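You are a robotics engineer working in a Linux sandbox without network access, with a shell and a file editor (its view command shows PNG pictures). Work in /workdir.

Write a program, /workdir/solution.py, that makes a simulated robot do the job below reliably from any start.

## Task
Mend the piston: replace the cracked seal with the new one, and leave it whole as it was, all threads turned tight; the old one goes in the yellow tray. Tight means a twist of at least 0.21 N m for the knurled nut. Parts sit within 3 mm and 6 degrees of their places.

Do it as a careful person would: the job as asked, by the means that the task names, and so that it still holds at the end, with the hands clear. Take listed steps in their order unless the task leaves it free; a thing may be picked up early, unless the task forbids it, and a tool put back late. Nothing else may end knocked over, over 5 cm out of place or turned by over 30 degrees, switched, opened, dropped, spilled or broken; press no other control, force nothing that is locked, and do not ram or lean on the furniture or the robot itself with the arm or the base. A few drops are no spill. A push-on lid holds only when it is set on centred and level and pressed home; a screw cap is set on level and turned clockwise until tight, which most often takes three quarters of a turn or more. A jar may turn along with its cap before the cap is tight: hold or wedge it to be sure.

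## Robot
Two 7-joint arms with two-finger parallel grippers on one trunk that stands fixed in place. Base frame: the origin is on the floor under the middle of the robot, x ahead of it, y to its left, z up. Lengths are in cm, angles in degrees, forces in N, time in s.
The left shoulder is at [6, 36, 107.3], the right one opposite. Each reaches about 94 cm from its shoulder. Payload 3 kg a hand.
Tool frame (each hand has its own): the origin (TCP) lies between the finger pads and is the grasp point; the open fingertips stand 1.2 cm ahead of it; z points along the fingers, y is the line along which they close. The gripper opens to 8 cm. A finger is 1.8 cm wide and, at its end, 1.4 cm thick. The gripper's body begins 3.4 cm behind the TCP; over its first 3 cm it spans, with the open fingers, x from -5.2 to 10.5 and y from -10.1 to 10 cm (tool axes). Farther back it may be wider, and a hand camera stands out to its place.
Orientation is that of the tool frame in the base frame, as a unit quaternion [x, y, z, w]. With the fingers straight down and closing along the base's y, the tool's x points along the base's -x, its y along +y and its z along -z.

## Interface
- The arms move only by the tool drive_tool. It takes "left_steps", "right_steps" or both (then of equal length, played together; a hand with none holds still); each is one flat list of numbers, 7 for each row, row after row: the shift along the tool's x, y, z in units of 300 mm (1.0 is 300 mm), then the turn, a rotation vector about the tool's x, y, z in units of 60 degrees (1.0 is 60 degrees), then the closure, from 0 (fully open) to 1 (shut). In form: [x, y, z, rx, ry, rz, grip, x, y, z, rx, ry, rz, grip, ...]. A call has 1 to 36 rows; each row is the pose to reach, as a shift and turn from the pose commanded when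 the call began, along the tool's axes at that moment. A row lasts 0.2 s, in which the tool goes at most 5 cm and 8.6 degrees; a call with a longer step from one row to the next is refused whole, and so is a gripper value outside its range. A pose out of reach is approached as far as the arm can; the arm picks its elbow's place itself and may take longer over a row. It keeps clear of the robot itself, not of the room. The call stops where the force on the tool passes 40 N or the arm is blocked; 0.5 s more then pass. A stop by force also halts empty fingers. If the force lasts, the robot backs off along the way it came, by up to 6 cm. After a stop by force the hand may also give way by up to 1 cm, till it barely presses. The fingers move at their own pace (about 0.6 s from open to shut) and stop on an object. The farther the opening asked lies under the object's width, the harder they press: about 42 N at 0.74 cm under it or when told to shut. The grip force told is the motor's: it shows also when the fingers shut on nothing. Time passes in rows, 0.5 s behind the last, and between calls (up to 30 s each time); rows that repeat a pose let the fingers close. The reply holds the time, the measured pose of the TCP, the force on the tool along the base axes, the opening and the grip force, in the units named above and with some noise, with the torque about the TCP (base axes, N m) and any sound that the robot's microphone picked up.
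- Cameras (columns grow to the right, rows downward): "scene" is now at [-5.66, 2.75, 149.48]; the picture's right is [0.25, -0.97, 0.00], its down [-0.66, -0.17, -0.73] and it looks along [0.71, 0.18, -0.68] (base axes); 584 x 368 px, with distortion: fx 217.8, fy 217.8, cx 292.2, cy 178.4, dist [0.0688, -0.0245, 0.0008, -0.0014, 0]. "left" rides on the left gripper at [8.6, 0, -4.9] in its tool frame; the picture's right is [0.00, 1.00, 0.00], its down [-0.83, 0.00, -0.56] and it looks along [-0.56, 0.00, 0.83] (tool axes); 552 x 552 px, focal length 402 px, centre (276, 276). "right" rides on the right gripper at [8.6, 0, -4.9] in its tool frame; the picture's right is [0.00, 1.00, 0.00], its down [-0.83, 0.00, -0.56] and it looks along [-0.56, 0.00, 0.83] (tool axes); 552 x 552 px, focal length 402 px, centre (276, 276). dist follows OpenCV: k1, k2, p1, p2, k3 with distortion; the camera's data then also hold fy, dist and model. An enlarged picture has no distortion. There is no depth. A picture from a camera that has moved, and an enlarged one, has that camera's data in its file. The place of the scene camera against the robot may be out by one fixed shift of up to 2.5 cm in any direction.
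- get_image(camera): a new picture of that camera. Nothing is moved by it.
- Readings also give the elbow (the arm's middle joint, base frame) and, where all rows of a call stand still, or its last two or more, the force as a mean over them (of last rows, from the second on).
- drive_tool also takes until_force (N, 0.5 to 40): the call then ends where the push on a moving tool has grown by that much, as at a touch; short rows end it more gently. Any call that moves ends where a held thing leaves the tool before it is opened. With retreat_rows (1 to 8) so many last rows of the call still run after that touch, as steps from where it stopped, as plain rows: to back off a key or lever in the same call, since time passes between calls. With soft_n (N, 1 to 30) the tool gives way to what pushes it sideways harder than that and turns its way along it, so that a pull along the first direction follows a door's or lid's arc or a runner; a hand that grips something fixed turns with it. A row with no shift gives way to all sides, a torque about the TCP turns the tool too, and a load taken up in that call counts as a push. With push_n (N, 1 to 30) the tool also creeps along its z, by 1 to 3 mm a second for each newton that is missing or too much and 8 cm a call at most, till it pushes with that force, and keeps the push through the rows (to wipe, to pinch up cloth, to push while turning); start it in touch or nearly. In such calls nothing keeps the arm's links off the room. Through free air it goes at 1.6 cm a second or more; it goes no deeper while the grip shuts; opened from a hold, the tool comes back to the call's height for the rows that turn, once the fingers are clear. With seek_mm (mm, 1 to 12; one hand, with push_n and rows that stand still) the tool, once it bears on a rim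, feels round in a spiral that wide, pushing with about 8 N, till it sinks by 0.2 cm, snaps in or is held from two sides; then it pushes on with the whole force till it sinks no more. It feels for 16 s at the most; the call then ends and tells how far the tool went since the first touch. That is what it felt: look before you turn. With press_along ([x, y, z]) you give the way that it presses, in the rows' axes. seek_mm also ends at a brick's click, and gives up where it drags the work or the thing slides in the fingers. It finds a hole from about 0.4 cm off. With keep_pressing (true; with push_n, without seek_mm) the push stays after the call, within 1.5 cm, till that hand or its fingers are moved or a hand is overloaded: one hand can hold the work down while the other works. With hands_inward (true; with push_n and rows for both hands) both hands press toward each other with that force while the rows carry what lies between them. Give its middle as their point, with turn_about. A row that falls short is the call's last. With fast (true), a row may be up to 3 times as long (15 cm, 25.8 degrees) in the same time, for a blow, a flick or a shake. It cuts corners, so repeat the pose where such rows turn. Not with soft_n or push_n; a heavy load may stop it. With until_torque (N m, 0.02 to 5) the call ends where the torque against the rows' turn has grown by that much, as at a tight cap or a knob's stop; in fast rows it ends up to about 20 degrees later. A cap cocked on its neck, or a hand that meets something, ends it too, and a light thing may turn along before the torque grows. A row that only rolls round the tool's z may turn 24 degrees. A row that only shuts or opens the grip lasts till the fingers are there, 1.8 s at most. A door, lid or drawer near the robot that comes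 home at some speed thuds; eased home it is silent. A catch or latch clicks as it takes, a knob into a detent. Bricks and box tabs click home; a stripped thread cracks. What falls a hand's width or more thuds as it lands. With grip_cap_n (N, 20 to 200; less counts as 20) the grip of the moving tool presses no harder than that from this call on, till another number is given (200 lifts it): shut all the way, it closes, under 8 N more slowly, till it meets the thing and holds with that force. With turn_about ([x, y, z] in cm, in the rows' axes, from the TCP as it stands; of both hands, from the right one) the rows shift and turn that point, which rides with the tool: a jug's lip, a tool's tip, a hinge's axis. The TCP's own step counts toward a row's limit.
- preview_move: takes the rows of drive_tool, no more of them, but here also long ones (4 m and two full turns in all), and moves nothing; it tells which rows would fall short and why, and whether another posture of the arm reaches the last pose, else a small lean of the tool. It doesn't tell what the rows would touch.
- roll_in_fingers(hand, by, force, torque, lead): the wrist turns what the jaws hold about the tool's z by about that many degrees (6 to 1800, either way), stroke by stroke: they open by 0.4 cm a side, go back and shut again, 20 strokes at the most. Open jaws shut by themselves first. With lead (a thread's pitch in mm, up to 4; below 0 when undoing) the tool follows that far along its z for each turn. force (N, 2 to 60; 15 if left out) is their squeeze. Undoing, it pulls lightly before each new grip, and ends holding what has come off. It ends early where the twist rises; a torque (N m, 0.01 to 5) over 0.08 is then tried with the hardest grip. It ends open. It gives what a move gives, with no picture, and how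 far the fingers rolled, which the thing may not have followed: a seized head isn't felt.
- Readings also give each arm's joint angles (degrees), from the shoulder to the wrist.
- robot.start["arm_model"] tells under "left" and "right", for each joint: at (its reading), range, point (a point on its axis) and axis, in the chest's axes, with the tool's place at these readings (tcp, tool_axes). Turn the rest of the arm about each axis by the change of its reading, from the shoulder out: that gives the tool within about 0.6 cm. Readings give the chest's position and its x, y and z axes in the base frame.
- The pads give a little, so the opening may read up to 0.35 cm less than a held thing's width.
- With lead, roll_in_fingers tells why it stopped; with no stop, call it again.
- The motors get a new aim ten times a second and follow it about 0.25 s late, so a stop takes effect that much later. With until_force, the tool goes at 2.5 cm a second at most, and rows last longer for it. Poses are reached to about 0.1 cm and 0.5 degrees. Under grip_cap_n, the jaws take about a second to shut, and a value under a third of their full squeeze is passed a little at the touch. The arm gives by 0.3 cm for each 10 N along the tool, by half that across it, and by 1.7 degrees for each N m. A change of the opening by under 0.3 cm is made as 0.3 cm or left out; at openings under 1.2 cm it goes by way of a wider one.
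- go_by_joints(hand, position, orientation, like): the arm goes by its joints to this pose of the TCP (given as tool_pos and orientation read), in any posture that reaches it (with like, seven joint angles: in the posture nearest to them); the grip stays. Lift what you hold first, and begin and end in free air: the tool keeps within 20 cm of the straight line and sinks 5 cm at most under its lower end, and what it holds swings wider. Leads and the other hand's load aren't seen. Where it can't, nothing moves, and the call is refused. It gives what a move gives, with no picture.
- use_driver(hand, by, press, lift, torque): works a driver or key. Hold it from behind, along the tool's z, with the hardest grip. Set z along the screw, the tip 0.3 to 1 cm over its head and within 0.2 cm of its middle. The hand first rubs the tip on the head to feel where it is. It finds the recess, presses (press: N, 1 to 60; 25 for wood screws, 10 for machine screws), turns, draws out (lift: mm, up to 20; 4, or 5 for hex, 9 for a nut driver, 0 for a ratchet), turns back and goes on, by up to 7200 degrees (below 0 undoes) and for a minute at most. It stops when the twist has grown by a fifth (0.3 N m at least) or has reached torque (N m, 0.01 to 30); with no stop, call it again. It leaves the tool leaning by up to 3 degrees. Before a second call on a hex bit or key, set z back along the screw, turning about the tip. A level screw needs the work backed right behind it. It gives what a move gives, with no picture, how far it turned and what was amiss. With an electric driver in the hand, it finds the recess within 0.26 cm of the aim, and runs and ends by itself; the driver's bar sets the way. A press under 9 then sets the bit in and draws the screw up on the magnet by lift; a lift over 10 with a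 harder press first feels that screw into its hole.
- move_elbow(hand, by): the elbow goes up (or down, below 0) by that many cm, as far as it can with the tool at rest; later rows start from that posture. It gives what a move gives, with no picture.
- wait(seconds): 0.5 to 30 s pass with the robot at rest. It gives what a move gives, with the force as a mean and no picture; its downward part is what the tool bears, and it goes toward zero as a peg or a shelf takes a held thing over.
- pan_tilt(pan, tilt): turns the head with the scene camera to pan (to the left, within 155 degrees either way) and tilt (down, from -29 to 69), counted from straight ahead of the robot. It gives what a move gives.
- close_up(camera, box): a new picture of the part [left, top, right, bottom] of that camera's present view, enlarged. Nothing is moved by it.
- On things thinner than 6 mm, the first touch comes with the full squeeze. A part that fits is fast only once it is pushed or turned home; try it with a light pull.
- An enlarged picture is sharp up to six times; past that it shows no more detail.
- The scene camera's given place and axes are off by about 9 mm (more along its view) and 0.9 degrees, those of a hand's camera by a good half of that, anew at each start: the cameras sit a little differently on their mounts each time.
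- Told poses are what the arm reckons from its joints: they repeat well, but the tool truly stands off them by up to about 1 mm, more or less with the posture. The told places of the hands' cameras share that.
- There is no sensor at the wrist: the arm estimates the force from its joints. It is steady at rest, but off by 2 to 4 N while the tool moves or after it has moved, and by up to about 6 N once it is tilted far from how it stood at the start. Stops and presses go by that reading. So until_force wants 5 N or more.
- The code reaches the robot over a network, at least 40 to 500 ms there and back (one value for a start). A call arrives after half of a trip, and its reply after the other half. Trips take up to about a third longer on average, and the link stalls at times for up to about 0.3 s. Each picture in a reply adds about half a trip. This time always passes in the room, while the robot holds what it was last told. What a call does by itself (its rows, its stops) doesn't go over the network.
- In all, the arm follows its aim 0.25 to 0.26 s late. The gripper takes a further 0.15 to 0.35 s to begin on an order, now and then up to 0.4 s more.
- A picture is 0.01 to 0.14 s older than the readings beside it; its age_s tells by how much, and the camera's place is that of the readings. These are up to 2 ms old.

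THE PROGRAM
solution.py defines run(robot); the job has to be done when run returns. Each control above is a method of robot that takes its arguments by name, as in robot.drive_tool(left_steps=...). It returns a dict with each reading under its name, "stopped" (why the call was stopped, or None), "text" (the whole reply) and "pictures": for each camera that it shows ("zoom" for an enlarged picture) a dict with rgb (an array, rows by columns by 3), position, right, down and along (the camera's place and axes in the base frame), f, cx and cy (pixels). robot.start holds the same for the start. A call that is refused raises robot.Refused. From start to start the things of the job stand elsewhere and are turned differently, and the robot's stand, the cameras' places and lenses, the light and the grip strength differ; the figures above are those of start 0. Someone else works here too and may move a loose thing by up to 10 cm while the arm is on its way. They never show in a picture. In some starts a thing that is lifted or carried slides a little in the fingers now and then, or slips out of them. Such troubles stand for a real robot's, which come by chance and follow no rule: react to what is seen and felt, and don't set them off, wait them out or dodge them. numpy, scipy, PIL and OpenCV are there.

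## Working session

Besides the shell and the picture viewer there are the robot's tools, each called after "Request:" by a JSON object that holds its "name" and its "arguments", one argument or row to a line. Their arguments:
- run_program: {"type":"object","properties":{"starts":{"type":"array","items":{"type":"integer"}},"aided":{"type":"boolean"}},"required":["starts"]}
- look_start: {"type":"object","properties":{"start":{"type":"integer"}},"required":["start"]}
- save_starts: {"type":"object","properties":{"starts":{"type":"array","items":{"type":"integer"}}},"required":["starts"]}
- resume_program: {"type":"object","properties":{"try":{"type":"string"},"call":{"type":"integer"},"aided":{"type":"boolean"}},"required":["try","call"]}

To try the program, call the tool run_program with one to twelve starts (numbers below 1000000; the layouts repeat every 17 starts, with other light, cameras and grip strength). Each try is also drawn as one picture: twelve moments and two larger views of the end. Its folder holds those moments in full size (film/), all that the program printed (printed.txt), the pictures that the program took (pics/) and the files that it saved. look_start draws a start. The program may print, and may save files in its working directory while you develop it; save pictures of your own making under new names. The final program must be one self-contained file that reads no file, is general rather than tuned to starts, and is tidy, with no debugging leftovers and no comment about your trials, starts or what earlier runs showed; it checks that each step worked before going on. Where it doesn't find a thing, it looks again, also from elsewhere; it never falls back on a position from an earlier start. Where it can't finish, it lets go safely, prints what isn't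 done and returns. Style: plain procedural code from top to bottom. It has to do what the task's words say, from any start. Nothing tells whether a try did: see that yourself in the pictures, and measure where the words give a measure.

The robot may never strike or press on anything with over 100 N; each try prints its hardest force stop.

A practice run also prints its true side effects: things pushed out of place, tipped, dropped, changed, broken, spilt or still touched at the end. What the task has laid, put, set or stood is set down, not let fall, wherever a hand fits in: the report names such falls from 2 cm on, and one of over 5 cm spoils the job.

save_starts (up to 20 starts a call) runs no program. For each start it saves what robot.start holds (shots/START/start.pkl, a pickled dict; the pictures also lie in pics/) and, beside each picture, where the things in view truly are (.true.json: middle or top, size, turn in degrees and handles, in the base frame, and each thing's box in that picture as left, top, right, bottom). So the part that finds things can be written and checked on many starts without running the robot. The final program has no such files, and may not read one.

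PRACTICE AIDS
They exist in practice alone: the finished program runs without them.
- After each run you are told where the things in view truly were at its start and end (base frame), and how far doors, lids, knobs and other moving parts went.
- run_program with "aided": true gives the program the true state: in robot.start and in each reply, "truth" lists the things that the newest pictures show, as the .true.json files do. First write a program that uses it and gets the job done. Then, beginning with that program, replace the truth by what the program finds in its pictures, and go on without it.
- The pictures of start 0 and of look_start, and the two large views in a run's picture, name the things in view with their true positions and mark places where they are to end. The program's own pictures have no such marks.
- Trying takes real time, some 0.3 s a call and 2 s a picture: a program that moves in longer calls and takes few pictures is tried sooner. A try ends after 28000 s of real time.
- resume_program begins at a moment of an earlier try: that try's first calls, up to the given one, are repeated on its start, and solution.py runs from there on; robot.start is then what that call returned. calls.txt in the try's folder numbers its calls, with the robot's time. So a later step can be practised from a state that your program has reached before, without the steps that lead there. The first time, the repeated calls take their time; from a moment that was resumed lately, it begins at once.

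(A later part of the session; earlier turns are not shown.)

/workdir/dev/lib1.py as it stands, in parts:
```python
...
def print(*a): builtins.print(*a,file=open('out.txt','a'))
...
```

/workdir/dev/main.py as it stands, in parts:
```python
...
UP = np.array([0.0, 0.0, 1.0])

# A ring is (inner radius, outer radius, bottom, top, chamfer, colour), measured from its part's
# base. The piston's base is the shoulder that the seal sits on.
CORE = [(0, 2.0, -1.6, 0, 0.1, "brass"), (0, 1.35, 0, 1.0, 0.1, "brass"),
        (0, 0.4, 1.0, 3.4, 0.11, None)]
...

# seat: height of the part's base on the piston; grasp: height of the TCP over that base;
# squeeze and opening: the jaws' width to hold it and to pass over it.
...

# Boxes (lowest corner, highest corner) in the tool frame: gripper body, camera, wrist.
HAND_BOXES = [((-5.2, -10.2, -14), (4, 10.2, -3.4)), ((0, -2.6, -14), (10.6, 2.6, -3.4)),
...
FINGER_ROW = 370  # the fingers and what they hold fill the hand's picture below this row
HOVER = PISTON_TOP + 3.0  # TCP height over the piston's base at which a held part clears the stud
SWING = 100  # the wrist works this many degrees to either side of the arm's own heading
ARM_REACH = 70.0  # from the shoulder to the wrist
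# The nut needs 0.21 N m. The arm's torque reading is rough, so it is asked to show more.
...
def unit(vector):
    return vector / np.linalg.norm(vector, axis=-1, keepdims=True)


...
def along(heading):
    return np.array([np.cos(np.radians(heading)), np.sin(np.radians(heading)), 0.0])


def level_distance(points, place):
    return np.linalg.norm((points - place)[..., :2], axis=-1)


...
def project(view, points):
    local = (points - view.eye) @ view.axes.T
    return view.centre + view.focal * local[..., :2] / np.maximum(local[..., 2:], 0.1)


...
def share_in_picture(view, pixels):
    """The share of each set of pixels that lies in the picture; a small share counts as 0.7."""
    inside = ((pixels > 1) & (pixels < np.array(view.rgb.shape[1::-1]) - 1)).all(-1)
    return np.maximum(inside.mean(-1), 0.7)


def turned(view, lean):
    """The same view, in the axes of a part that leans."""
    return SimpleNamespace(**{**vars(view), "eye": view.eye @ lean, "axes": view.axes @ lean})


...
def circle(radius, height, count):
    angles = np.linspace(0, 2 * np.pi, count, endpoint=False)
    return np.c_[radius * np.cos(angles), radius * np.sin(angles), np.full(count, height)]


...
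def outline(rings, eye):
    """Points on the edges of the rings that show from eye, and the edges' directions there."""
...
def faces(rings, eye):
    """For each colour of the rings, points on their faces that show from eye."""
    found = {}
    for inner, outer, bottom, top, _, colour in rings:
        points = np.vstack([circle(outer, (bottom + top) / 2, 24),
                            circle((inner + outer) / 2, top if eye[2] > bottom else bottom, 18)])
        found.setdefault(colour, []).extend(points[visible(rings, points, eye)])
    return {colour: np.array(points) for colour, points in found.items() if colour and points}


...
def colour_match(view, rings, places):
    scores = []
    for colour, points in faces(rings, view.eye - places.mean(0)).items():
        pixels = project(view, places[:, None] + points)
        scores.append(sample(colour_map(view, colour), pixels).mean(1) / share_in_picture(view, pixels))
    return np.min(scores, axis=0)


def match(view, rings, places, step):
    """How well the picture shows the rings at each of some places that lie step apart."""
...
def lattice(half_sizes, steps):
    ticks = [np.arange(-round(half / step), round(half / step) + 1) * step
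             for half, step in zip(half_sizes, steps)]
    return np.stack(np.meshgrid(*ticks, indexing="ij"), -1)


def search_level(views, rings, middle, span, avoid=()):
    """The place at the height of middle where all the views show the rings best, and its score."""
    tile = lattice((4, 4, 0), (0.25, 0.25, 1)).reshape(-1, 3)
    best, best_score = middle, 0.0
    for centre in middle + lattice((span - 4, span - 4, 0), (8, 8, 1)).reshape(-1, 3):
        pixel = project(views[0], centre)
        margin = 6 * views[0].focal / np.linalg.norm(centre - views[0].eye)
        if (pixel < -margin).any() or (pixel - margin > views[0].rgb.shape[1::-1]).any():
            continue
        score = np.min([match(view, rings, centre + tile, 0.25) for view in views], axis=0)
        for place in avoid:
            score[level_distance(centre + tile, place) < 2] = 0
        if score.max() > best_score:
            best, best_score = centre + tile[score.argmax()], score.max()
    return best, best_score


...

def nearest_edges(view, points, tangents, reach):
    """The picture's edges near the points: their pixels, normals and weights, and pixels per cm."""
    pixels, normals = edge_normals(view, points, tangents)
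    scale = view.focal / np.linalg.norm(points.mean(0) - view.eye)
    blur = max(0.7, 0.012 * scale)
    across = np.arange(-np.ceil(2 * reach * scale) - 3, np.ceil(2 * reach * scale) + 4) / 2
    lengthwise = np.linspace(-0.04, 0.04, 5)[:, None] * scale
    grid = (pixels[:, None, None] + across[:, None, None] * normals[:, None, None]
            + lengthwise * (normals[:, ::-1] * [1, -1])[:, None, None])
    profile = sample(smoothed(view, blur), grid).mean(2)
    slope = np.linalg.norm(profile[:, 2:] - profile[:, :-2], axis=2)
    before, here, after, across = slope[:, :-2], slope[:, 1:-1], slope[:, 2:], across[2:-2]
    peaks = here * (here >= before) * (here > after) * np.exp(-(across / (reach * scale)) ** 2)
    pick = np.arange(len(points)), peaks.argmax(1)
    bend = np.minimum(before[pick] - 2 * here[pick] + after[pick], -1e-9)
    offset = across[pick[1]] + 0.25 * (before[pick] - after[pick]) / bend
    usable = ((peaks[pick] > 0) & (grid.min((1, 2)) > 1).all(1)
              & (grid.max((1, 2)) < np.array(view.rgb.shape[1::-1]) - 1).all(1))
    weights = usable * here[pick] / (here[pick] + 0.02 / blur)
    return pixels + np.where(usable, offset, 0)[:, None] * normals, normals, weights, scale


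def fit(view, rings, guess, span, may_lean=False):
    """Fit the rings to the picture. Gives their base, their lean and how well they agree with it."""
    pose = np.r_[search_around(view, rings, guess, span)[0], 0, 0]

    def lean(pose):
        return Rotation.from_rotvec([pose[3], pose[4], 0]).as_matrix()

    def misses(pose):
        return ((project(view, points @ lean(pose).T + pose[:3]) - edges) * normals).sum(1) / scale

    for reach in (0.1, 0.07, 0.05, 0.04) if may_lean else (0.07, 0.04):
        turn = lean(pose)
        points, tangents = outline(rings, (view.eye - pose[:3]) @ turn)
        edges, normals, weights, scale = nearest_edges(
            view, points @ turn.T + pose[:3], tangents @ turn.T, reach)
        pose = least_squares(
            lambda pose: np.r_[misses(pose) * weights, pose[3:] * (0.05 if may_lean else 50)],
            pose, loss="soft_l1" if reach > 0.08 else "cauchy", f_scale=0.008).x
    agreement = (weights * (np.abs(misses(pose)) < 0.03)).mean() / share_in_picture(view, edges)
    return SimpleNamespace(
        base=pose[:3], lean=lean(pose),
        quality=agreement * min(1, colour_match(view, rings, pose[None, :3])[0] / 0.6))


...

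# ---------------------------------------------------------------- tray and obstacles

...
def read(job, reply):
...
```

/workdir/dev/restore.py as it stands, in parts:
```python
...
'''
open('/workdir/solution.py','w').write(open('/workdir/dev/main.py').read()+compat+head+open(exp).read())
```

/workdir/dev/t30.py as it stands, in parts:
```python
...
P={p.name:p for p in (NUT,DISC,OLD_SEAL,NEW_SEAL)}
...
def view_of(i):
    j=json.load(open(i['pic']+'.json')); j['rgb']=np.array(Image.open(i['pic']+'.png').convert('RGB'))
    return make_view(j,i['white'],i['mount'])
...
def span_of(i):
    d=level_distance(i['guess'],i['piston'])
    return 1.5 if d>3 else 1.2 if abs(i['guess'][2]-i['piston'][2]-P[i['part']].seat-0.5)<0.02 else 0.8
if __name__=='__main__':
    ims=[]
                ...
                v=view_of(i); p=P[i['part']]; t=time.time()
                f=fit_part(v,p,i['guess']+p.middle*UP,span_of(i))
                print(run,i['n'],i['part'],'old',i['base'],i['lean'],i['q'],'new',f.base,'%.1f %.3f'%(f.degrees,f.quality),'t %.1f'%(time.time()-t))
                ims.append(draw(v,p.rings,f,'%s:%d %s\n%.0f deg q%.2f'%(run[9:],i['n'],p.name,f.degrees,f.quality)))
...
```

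```bash
cd /workdir && python - <<'EOF'
s=open('dev/main.py').read()
def rep(a,b,n=1):
    global s
    assert s.count(a)==n,(s.count(a),a)
    s=s.replace(a,b)
def between(a,b,new):
    global s
    i=s.index(a); j=s.index(b,i)
    s=s[:i]+new+s[j:]

between('# A ring is','CORE =','''# A ring is (inner radius, outer radius, bottom, top, chamfer, colour), measured from its part's
# origin: the middle of a loose part, and for the piston the shoulder that the seal sits on.
''')
between('# seat: height','# Boxes (lowest','''# rest and seat: height of the part's middle over the table and on the piston; grasp: height of the
# TCP over that middle; squeeze and opening: the jaws' width to hold it and to pass over it;
# most_lean: 180 degrees if it has a wrong way up.
NUT = SimpleNamespace(
    name="nut", rest=1.0, seat=3.0, grasp=0.55, width=2.9, squeeze=2.0, opening=4.4,
    soft=False, most_lean=180,
    rings=[(0.43, 0.9, -1.0, -0.6, 0, None), (0.43, 1.46, -0.6, 0.6, 0.08, "steel")])
DISC = SimpleNamespace(
    name="crown disc", rest=0.5, seat=1.5, grasp=0.9, width=4.0, squeeze=3.2, opening=5.4,
    soft=False, most_lean=90, rings=[(0.43, 2.0, -0.5, 0.5, 0.1, "brass")])
OLD_SEAL = SimpleNamespace(
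    name="old seal", rest=0.5, seat=0.5, grasp=0.85, width=4.3, squeeze=3.55, opening=5.6,
    soft=True, most_lean=90, rings=[(1.4, 2.15, -0.5, 0.5, 0.12, "black")])
NEW_SEAL = SimpleNamespace(
    name="new seal", rest=0.5, seat=0.5, grasp=0.85, width=4.3, squeeze=3.55, opening=5.6,
    soft=True, most_lean=90, rings=[(1.4, 2.15, -0.5, 0.5, 0.12, "red")])

''')
rep('''ARM_REACH = 70.0''','''TILT_RANGE = (-44, 32)  # within these tilts only the fingertips reach down to the table
LEANING = 10  # degrees from which a part does not count as upright
ARM_REACH = 70.0''')
rep("TCP height over the piston's base at which","TCP height over the piston's origin at which")
rep('''        points = np.vstack([circle(outer, (bottom + top) / 2, 24),
                            circle((inner + outer) / 2, top if eye[2] > bottom else bottom, 18)])
''','''        near = top if eye[2] > bottom else bottom
        points = np.vstack([circle(outer, (bottom + top) / 2, 24),
                            circle(outer - 0.38 if inner else outer / 2, near, 18)])
''')
between('def search_level(','def nearest_edges(','''def search_level(views, rings, middle, span, avoid=(), lean=np.eye(3)):
    """The place at the height of middle where all the views show the rings best, and its score."""
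    tile = lattice((4, 4, 0), (0.25, 0.25, 1)).reshape(-1, 3)
    best, best_score = middle, 0.0
    for centre in middle + lattice((span - 4, span - 4, 0), (8, 8, 1)).reshape(-1, 3):
        pixel = project(views[0], centre)
        margin = 6 * views[0].focal / np.linalg.norm(centre - views[0].eye)
        if (pixel < -margin).any() or (pixel - margin > views[0].rgb.shape[1::-1]).any():
            continue
        places = centre + tile
        for place in avoid:
            places = places[level_distance(places, place) > 2]
        score = np.ones(len(places))
        for view in views:
            score = np.minimum(score, match(turned(view, lean), rings, places @ lean, 0.25))
            places, score = places[score > best_score], score[score > best_score]
            if not len(places):
                break
        else:
            best, best_score = places[score.argmax()], score.max()
    return best, best_score


def search_around(view, rings, guess, span, step):
    """The place within span of the guess where the view shows the rings best, and its score."""
    ray = unit(guess - view.eye)
    side = unit(np.cross(ray, view.axes[1]))
    stride = min(step * np.linalg.norm(guess - view.eye) / 2.5, 0.9)
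    offsets = lattice((span, span, max(span, 2 * stride)), (step, step, stride))
    places = guess + offsets.reshape(-1, 3) @ np.array([side, np.cross(ray, side), ray])
    score = match(view, rings, places, step)
    return places[score.argmax()] if score.max() > 0 else guess, score.max()


''')
between('def fit(view','# ---------------------------------------------------------------- tray','''def fit(view, rings, guess, span, lean=None):
    """Fit the rings, upright or from a guess of their lean. Gives their pose and the fit's quality."""
    stiffness, reaches = (50, (0.07, 0.04)) if lean is None else (0.05, (0.1, 0.07, 0.05, 0.04))
    lean = np.eye(3) if lean is None else lean
    if lean[2, 2] < 1:
        reaches = (0.25, 0.16) + reaches
    view = turned(view, lean)
    guess, _ = search_around(view, rings, guess @ lean, span, 0.12)
    pose = np.r_[search_around(view, rings, guess, 0.16, 0.04)[0], 0, 0]

    def tipped(pose):
        return Rotation.from_rotvec([pose[3], pose[4], 0]).as_matrix()

    def misses(pose):
        return ((project(view, points @ tipped(pose).T + pose[:3]) - edges) * normals).sum(1) / scale

    for reach in reaches:
        turn = tipped(pose)
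        points, tangents = outline(rings, (view.eye - pose[:3]) @ turn)
        edges, normals, weights, scale = nearest_edges(
            view, points @ turn.T + pose[:3], tangents @ turn.T, reach)
        pose = least_squares(lambda pose: np.r_[misses(pose) * weights, pose[3:] * stiffness],
                             pose, loss="soft_l1" if reach > 0.08 else "cauchy", f_scale=0.008).x
    agreement = (weights * (np.abs(misses(pose)) < 0.03)).mean() / share_in_picture(view, edges)
    axis = lean @ tipped(pose)[:, 2]
    return SimpleNamespace(
        place=lean @ pose[:3], axis=axis, degrees=np.degrees(np.arccos(np.clip(axis[2], -1, 1))),
        lean=lean @ tipped(pose),  #DBG
        quality=agreement * min(1, colour_match(view, rings, pose[None, :3])[0] / 0.6))


def leans(angles, spacing):
    """Turns that lean a part by each of the angles, toward sides that lie about spacing apart."""
    found = []
    for angle in angles:
        count = max(1, round(360 / spacing * np.sin(np.radians(angle))))
        found += [Rotation.from_rotvec(angle * along(side), degrees=True).as_matrix()
                  for side in np.arange(count) * 360 / count]
    return found


def fit_part(view, part, guess, span, most_lean):
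    """Fit a loose part. It is taken to be about upright unless a leaning pose fits clearly better."""
    def promise(lean):
        return search_around(turned(view, lean), part.rings, guess @ lean, span, 0.25)[1]

    upright = fit(view, part.rings, guess, span, np.eye(3))
    angles = range(15 if upright.quality < 0.5 else 180, most_lean + 1, 15)
    fits = [fit(view, part.rings, guess, span, lean)
            for lean in sorted(leans(angles, 20), key=promise)[-4:]]
    best = max(fits, key=lambda found: found.quality, default=upright)
    return best if best.quality > max(upright.quality + 0.08, 0.42) else upright


def resting_height(part, axis):
    """How high a part's middle is over its lowest point while it leans along an axis."""
    return max(outer * np.hypot(axis[0], axis[1]) - height * axis[2]
               for _, outer, bottom, top, _, _ in part.rings for height in (bottom, top))


''')
open('dev/main.py','w').write(s)
EOF
python - <<'EOF'
s=open('/workdir/dev/t30.py').read()
s=s.replace("f.base","f.place").replace("f=fit_part(v,p,i['guess']+p.middle*UP,span_of(i))","f=refit(v,i)").replace("'old',i['base']","'old',i['base']+p.rest*UP").replace("-P[i['part']].seat-0.5)","-P[i['part']].seat+P[i['part']].rest-0.5)")
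s=s.replace("if __name__","""def refit(v,i):
    p=P[i['part']]
    return fit_part(v,p,i['guess']+p.rest*UP,span_of(i),p.most_lean if span_of(i)==1.5 else 45 if p.soft else 15)
if __name__""")
open('/workdir/dev/t30.py','w').write(s)
EOF
python dev/t30.py 015_start53:11 019_start109:11 019_start110:11,15 022_start127:15,16 015_start16:25 022_start118:13,16,17 022_start120:19,20 022_start119:12,16 022_start124:27,29 022_start121:13,17 022_start125:30,44; grep -h " fit .*old seal" runs/022_start128/out.txt | cut -c1-120
```

```text
015_start53 11 nut old [79.13 11.89 74.83] 0.683 0.425 new [79.1  11.76 75.11] 0.7 0.555 t 3.4
019_start109 11 nut old [67.3  18.32 74.88] 1.161 0.424 new [67.27 18.16 75.27] 1.6 0.577 t 0.4
019_start110 11 nut old [ 64.22 -30.49  74.87] 1.374 0.448 new [ 64.21 -30.46  74.87] 1.3 0.445 t 3.5
019_start110 15 old seal old [ 70.18 -21.06  82.09] 1.627 0.366 new [ 69.87 -21.21  82.76] 19.5 0.585 t 1.1
022_start127 15 old seal old [ 70.95 -20.53  81.2 ] 2.106 0.357 new [ 70.03 -21.1   82.81] 17.7 0.583 t 1.1
022_start127 16 old seal old [ 69.98 -21.1   82.72] 1.743 0.412 new [ 70.06 -21.12  82.78] 18.0 0.605 t 1.1
015_start16 25 crown disc old [67.73 31.02 82.76] 0.181 0.194 new [68.44 29.84 82.11] 3.3 0.110 t 0.5
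022_start118 13 crown disc old [67.83 30.97 82.79] 0.065 0.293 new [68.49 29.82 82.1 ] 1.4 0.156 t 0.6
022_start118 16 old seal old [68.99 30.7  82.65] 1.871 0.29 new [68.79 30.66 82.85] 21.7 0.466 t 1.1
022_start118 17 old seal old [68.88 30.7  82.05] 1.675 0.308 new [69.12 30.74 82.78] 0.6 0.323 t 1.0
022_start120 19 old seal old [ 71.37 -26.36  81.31] 2.715 0.33 new [ 70.61 -26.73  82.68] 21.7 0.572 t 1.0
022_start120 20 old seal old [ 70.86 -26.43  81.84] 0.792 0.319 new [ 70.62 -26.75  82.69] 22.0 0.585 t 1.0
022_start119 12 nut old [67.53 31.06 86.73] 1.695 0.299 new [67.6 31.2 86.6] 1.7 0.264 t 0.7
022_start119 16 crown disc old [67.68 30.82 82.89] 0.48 0.355 new [69.13 31.25 81.95] 2.5 0.215 t 0.6
022_start124 27 crown disc old [59.77  3.46 72.32] 1.333 0.363 new [59.11  2.91 73.86] 1.1 0.449 t 2.0
022_start124 29 crown disc old [59.02  2.82 73.6 ] 3.537 0.417 new [58.98  2.79 73.65] 0.5 0.427 t 2.1
022_start121 13 nut old [75.43 24.83 86.21] 0.936 0.253 new [75.33 24.81 86.27] 0.5 0.274 t 0.8
022_start121 17 crown disc old [74.73 23.69 82.79] 0.359 0.335 new [75.74 24.31 82.23] 0.6 0.128 t 0.5
022_start125 30 nut old [75.63 23.68 87.47] 2.071 0.339 new [75.3  23.64 87.57] 1.1 0.573 t 0.1
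022_start125 44 nut old [75.35 23.97 87.57] 1.835 0.341 new [75.3  23.69 87.67] 1.4 0.573 t 0.1
```

View /tmp/m.png

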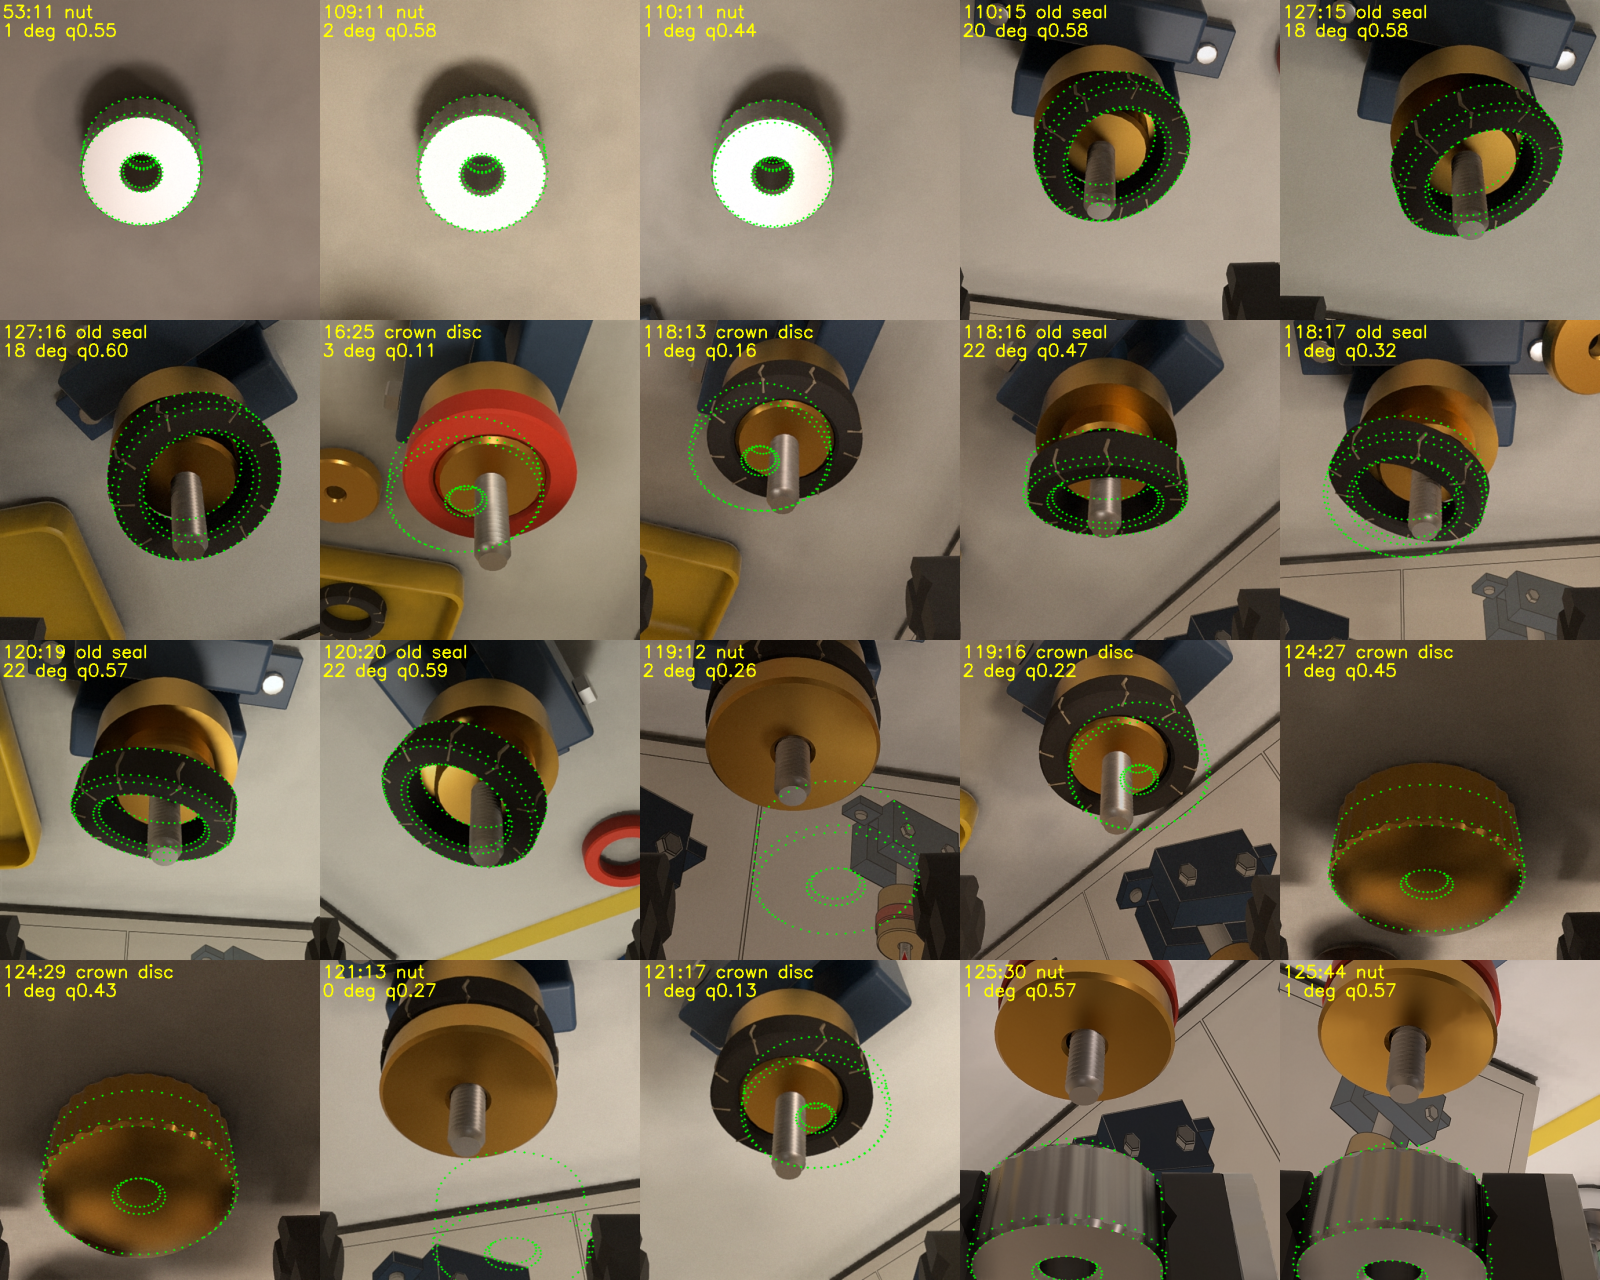

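```bash
cd /workdir && cat > dev/t31.py <<'EOF'
import sys; sys.path.insert(0,'dev')
from t30 import *
from multiprocessing import Pool
cv2.setNumThreads(1)
def one(i):
    f=refit(view_of(i),i); return f.place,f.degrees,f.quality
if __name__=='__main__':
    t=time.time()
    with Pool(2) as p: R=p.map(one,items,8)
    pickle.dump(R,open('/tmp/R.pkl','wb')); print(time.time()-t)
    for part in P:
        q=np.array([r[2] for i,r in zip(items,R) if i['part']==part]); print(part,np.histogram(q,np.arange(0,0.81,0.05))[0])
    for i,(pl,d,q) in zip(items,R):
        p=P[i['part']]; dv=pl-i['base']-p.rest*UP
        if (0.28<q<0.47) or (i['q']>0.48 and (np.abs(dv).max()>0.12 or d>5 or q<0.47)):
            print(i['run'],i['n'],i['part'],span_of(i),'old q %.2f'%i['q'],'new %.2f'%q,'deg %.0f'%d,'dv',dv,'z %.2f'%pl[2])
EOF
OMP_NUM_THREADS=1 OPENBLAS_NUM_THREADS=1 python dev/t31.py
```

```text
160.47700095176697
nut [  0   1   1   9   2   3   0   0   3   8  19  60  58 152 244  22]
crown disc [ 1  1 19 10  2  5 10  2 11  3  2  5 20 53 60 25]
old seal [ 0  0  0  0  0  0  1  0  0  2 18 18  1  0  0  0]
new seal [ 8  0  0  0  0  0  0  0  0  3 32 68 25  1  0  0]
015_start14 19 crown disc 1.5 old q 0.42 new 0.42 deg 1 dv [-0.01 -0.01  0.  ] z 74.81
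015_start15 11 nut 1.5 old q 0.56 new 0.56 deg 2 dv [-0.04 -0.09  0.14] z 75.24
015_start53 27 nut 1.5 old q 0.46 new 0.47 deg 2 dv [-0.02  0.   -0.01] z 75.22
019_start105 19 crown disc 1.5 old q 0.44 new 0.43 deg 1 dv [-0.   -0.01  0.  ] z 74.82
019_start107 13 crown disc 1.5 old q 0.43 new 0.43 deg 0 dv [-0.   -0.01 -0.  ] z 74.81
019_start107 19 crown disc 1.5 old q 0.44 new 0.44 deg 0 dv [-0. -0.  0.] z 74.81
019_start110 11 nut 1.5 old q 0.45 new 0.44 deg 1 dv [-0.01  0.03 -0.  ] z 74.87
019_start110 13 crown disc 1.5 old q 0.41 new 0.41 deg 1 dv [0. 0. 0.] z 74.79
019_start112 13 crown disc 1.5 old q 0.42 new 0.41 deg 1 dv [-0.   -0.01  0.  ] z 74.73
019_start113 11 nut 1.5 old q 0.48 new 0.47 deg 2 dv [ 0.01 -0.01 -0.02] z 75.21
019_start115 11 nut 1.5 old q 0.59 new 0.44 deg 1 dv [ 0.03  0.07 -0.17] z 74.93
022_start117 24 crown disc 1.5 old q 0.30 new 0.30 deg 1 dv [-0.1  -0.02  0.2 ] z 71.86
022_start117 26 crown disc 1.5 old q 0.30 new 0.28 deg 3 dv [-0.02 -0.   -0.02] z 71.88
022_start117 27 crown disc 1.5 old q 0.28 new 0.29 deg 3 dv [-0.   -0.01 -0.04] z 71.37
022_start118 16 old seal 1.2 old q 0.29 new 0.47 deg 22 dv [-0.2  -0.04  0.2 ] z 82.85
022_start118 17 old seal 1.2 old q 0.31 new 0.32 deg 1 dv [0.24 0.04 0.73] z 82.78
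022_start121 24 crown disc 1.5 old q 0.32 new 0.31 deg 3 dv [ 0.06  0.2  -0.4 ] z 71.97
022_start121 25 crown disc 1.5 old q 0.31 new 0.34 deg 1 dv [-0.23 -0.05  0.45] z 72.09
022_start121 26 crown disc 1.5 old q 0.27 new 0.30 deg 2 dv [-0.01  0.01 -0.03] z 72.07
022_start121 27 crown disc 1.5 old q 0.35 new 0.32 deg 1 dv [-0.02 -0.03  0.04] z 71.94
022_start121 28 crown disc 1.5 old q 0.37 new 0.40 deg 2 dv [0.1  0.11 0.11] z 73.66
022_start121 29 crown disc 1.5 old q 0.32 new 0.33 deg 4 dv [-0.03 -0.01  0.01] z 72.07
022_start121 30 crown disc 1.5 old q 0.32 new 0.31 deg 3 dv [-0.11 -0.14  0.36] z 72.27
022_start123 28 nut 0.8 old q 0.63 new 0.57 deg 0 dv [ 0.16 -0.07 -0.04] z 87.36
022_start124 25 crown disc 1.5 old q 0.31 new 0.33 deg 4 dv [-0.2  -0.06  0.34] z 72.25
022_start124 26 crown disc 1.5 old q 0.38 new 0.35 deg 3 dv [-0.08 -0.01  0.09] z 72.10
022_start124 27 crown disc 1.5 old q 0.36 new 0.45 deg 1 dv [-0.66 -0.55  1.54] z 73.86
022_start124 28 crown disc 1.5 old q 0.36 new 0.33 deg 3 dv [ 0.11  0.04 -0.27] z 71.50
022_start124 29 crown disc 1.5 old q 0.42 new 0.43 deg 1 dv [-0.04 -0.03  0.05] z 73.65
022_start124 30 crown disc 1.5 old q 0.36 new 0.36 deg 1 dv [-0.02 -0.02  0.03] z 72.11
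022_start124 31 crown disc 1.5 old q 0.35 new 0.45 deg 1 dv [-0.88 -0.27  1.55] z 73.82
022_start124 32 crown disc 1.5 old q 0.37 new 0.34 deg 2 dv [-0.07 -0.08  0.11] z 72.13
022_start124 33 crown disc 1.5 old q 0.35 new 0.46 deg 1 dv [-0.68 -0.12  1.34] z 73.85
022_start124 34 crown disc 1.5 old q 0.36 new 0.33 deg 1 dv [-0.06 -0.03  0.09] z 72.16
022_start125 22 new seal 0.8 old q 0.40 new 0.47 deg 0 dv [-0.01  0.   -0.01] z 84.09
022_start125 37 nut 0.8 old q 0.31 new 0.45 deg 2 dv [ 0.01 -0.03 -0.01] z 84.80
022_start127 11 nut 1.5 old q 0.59 new 0.60 deg 2 dv [-0.06 -0.07  0.14] z 75.34
022_start127 13 crown disc 1.5 old q 0.41 new 0.40 deg 1 dv [-0.01 -0.01  0.  ] z 74.85
```

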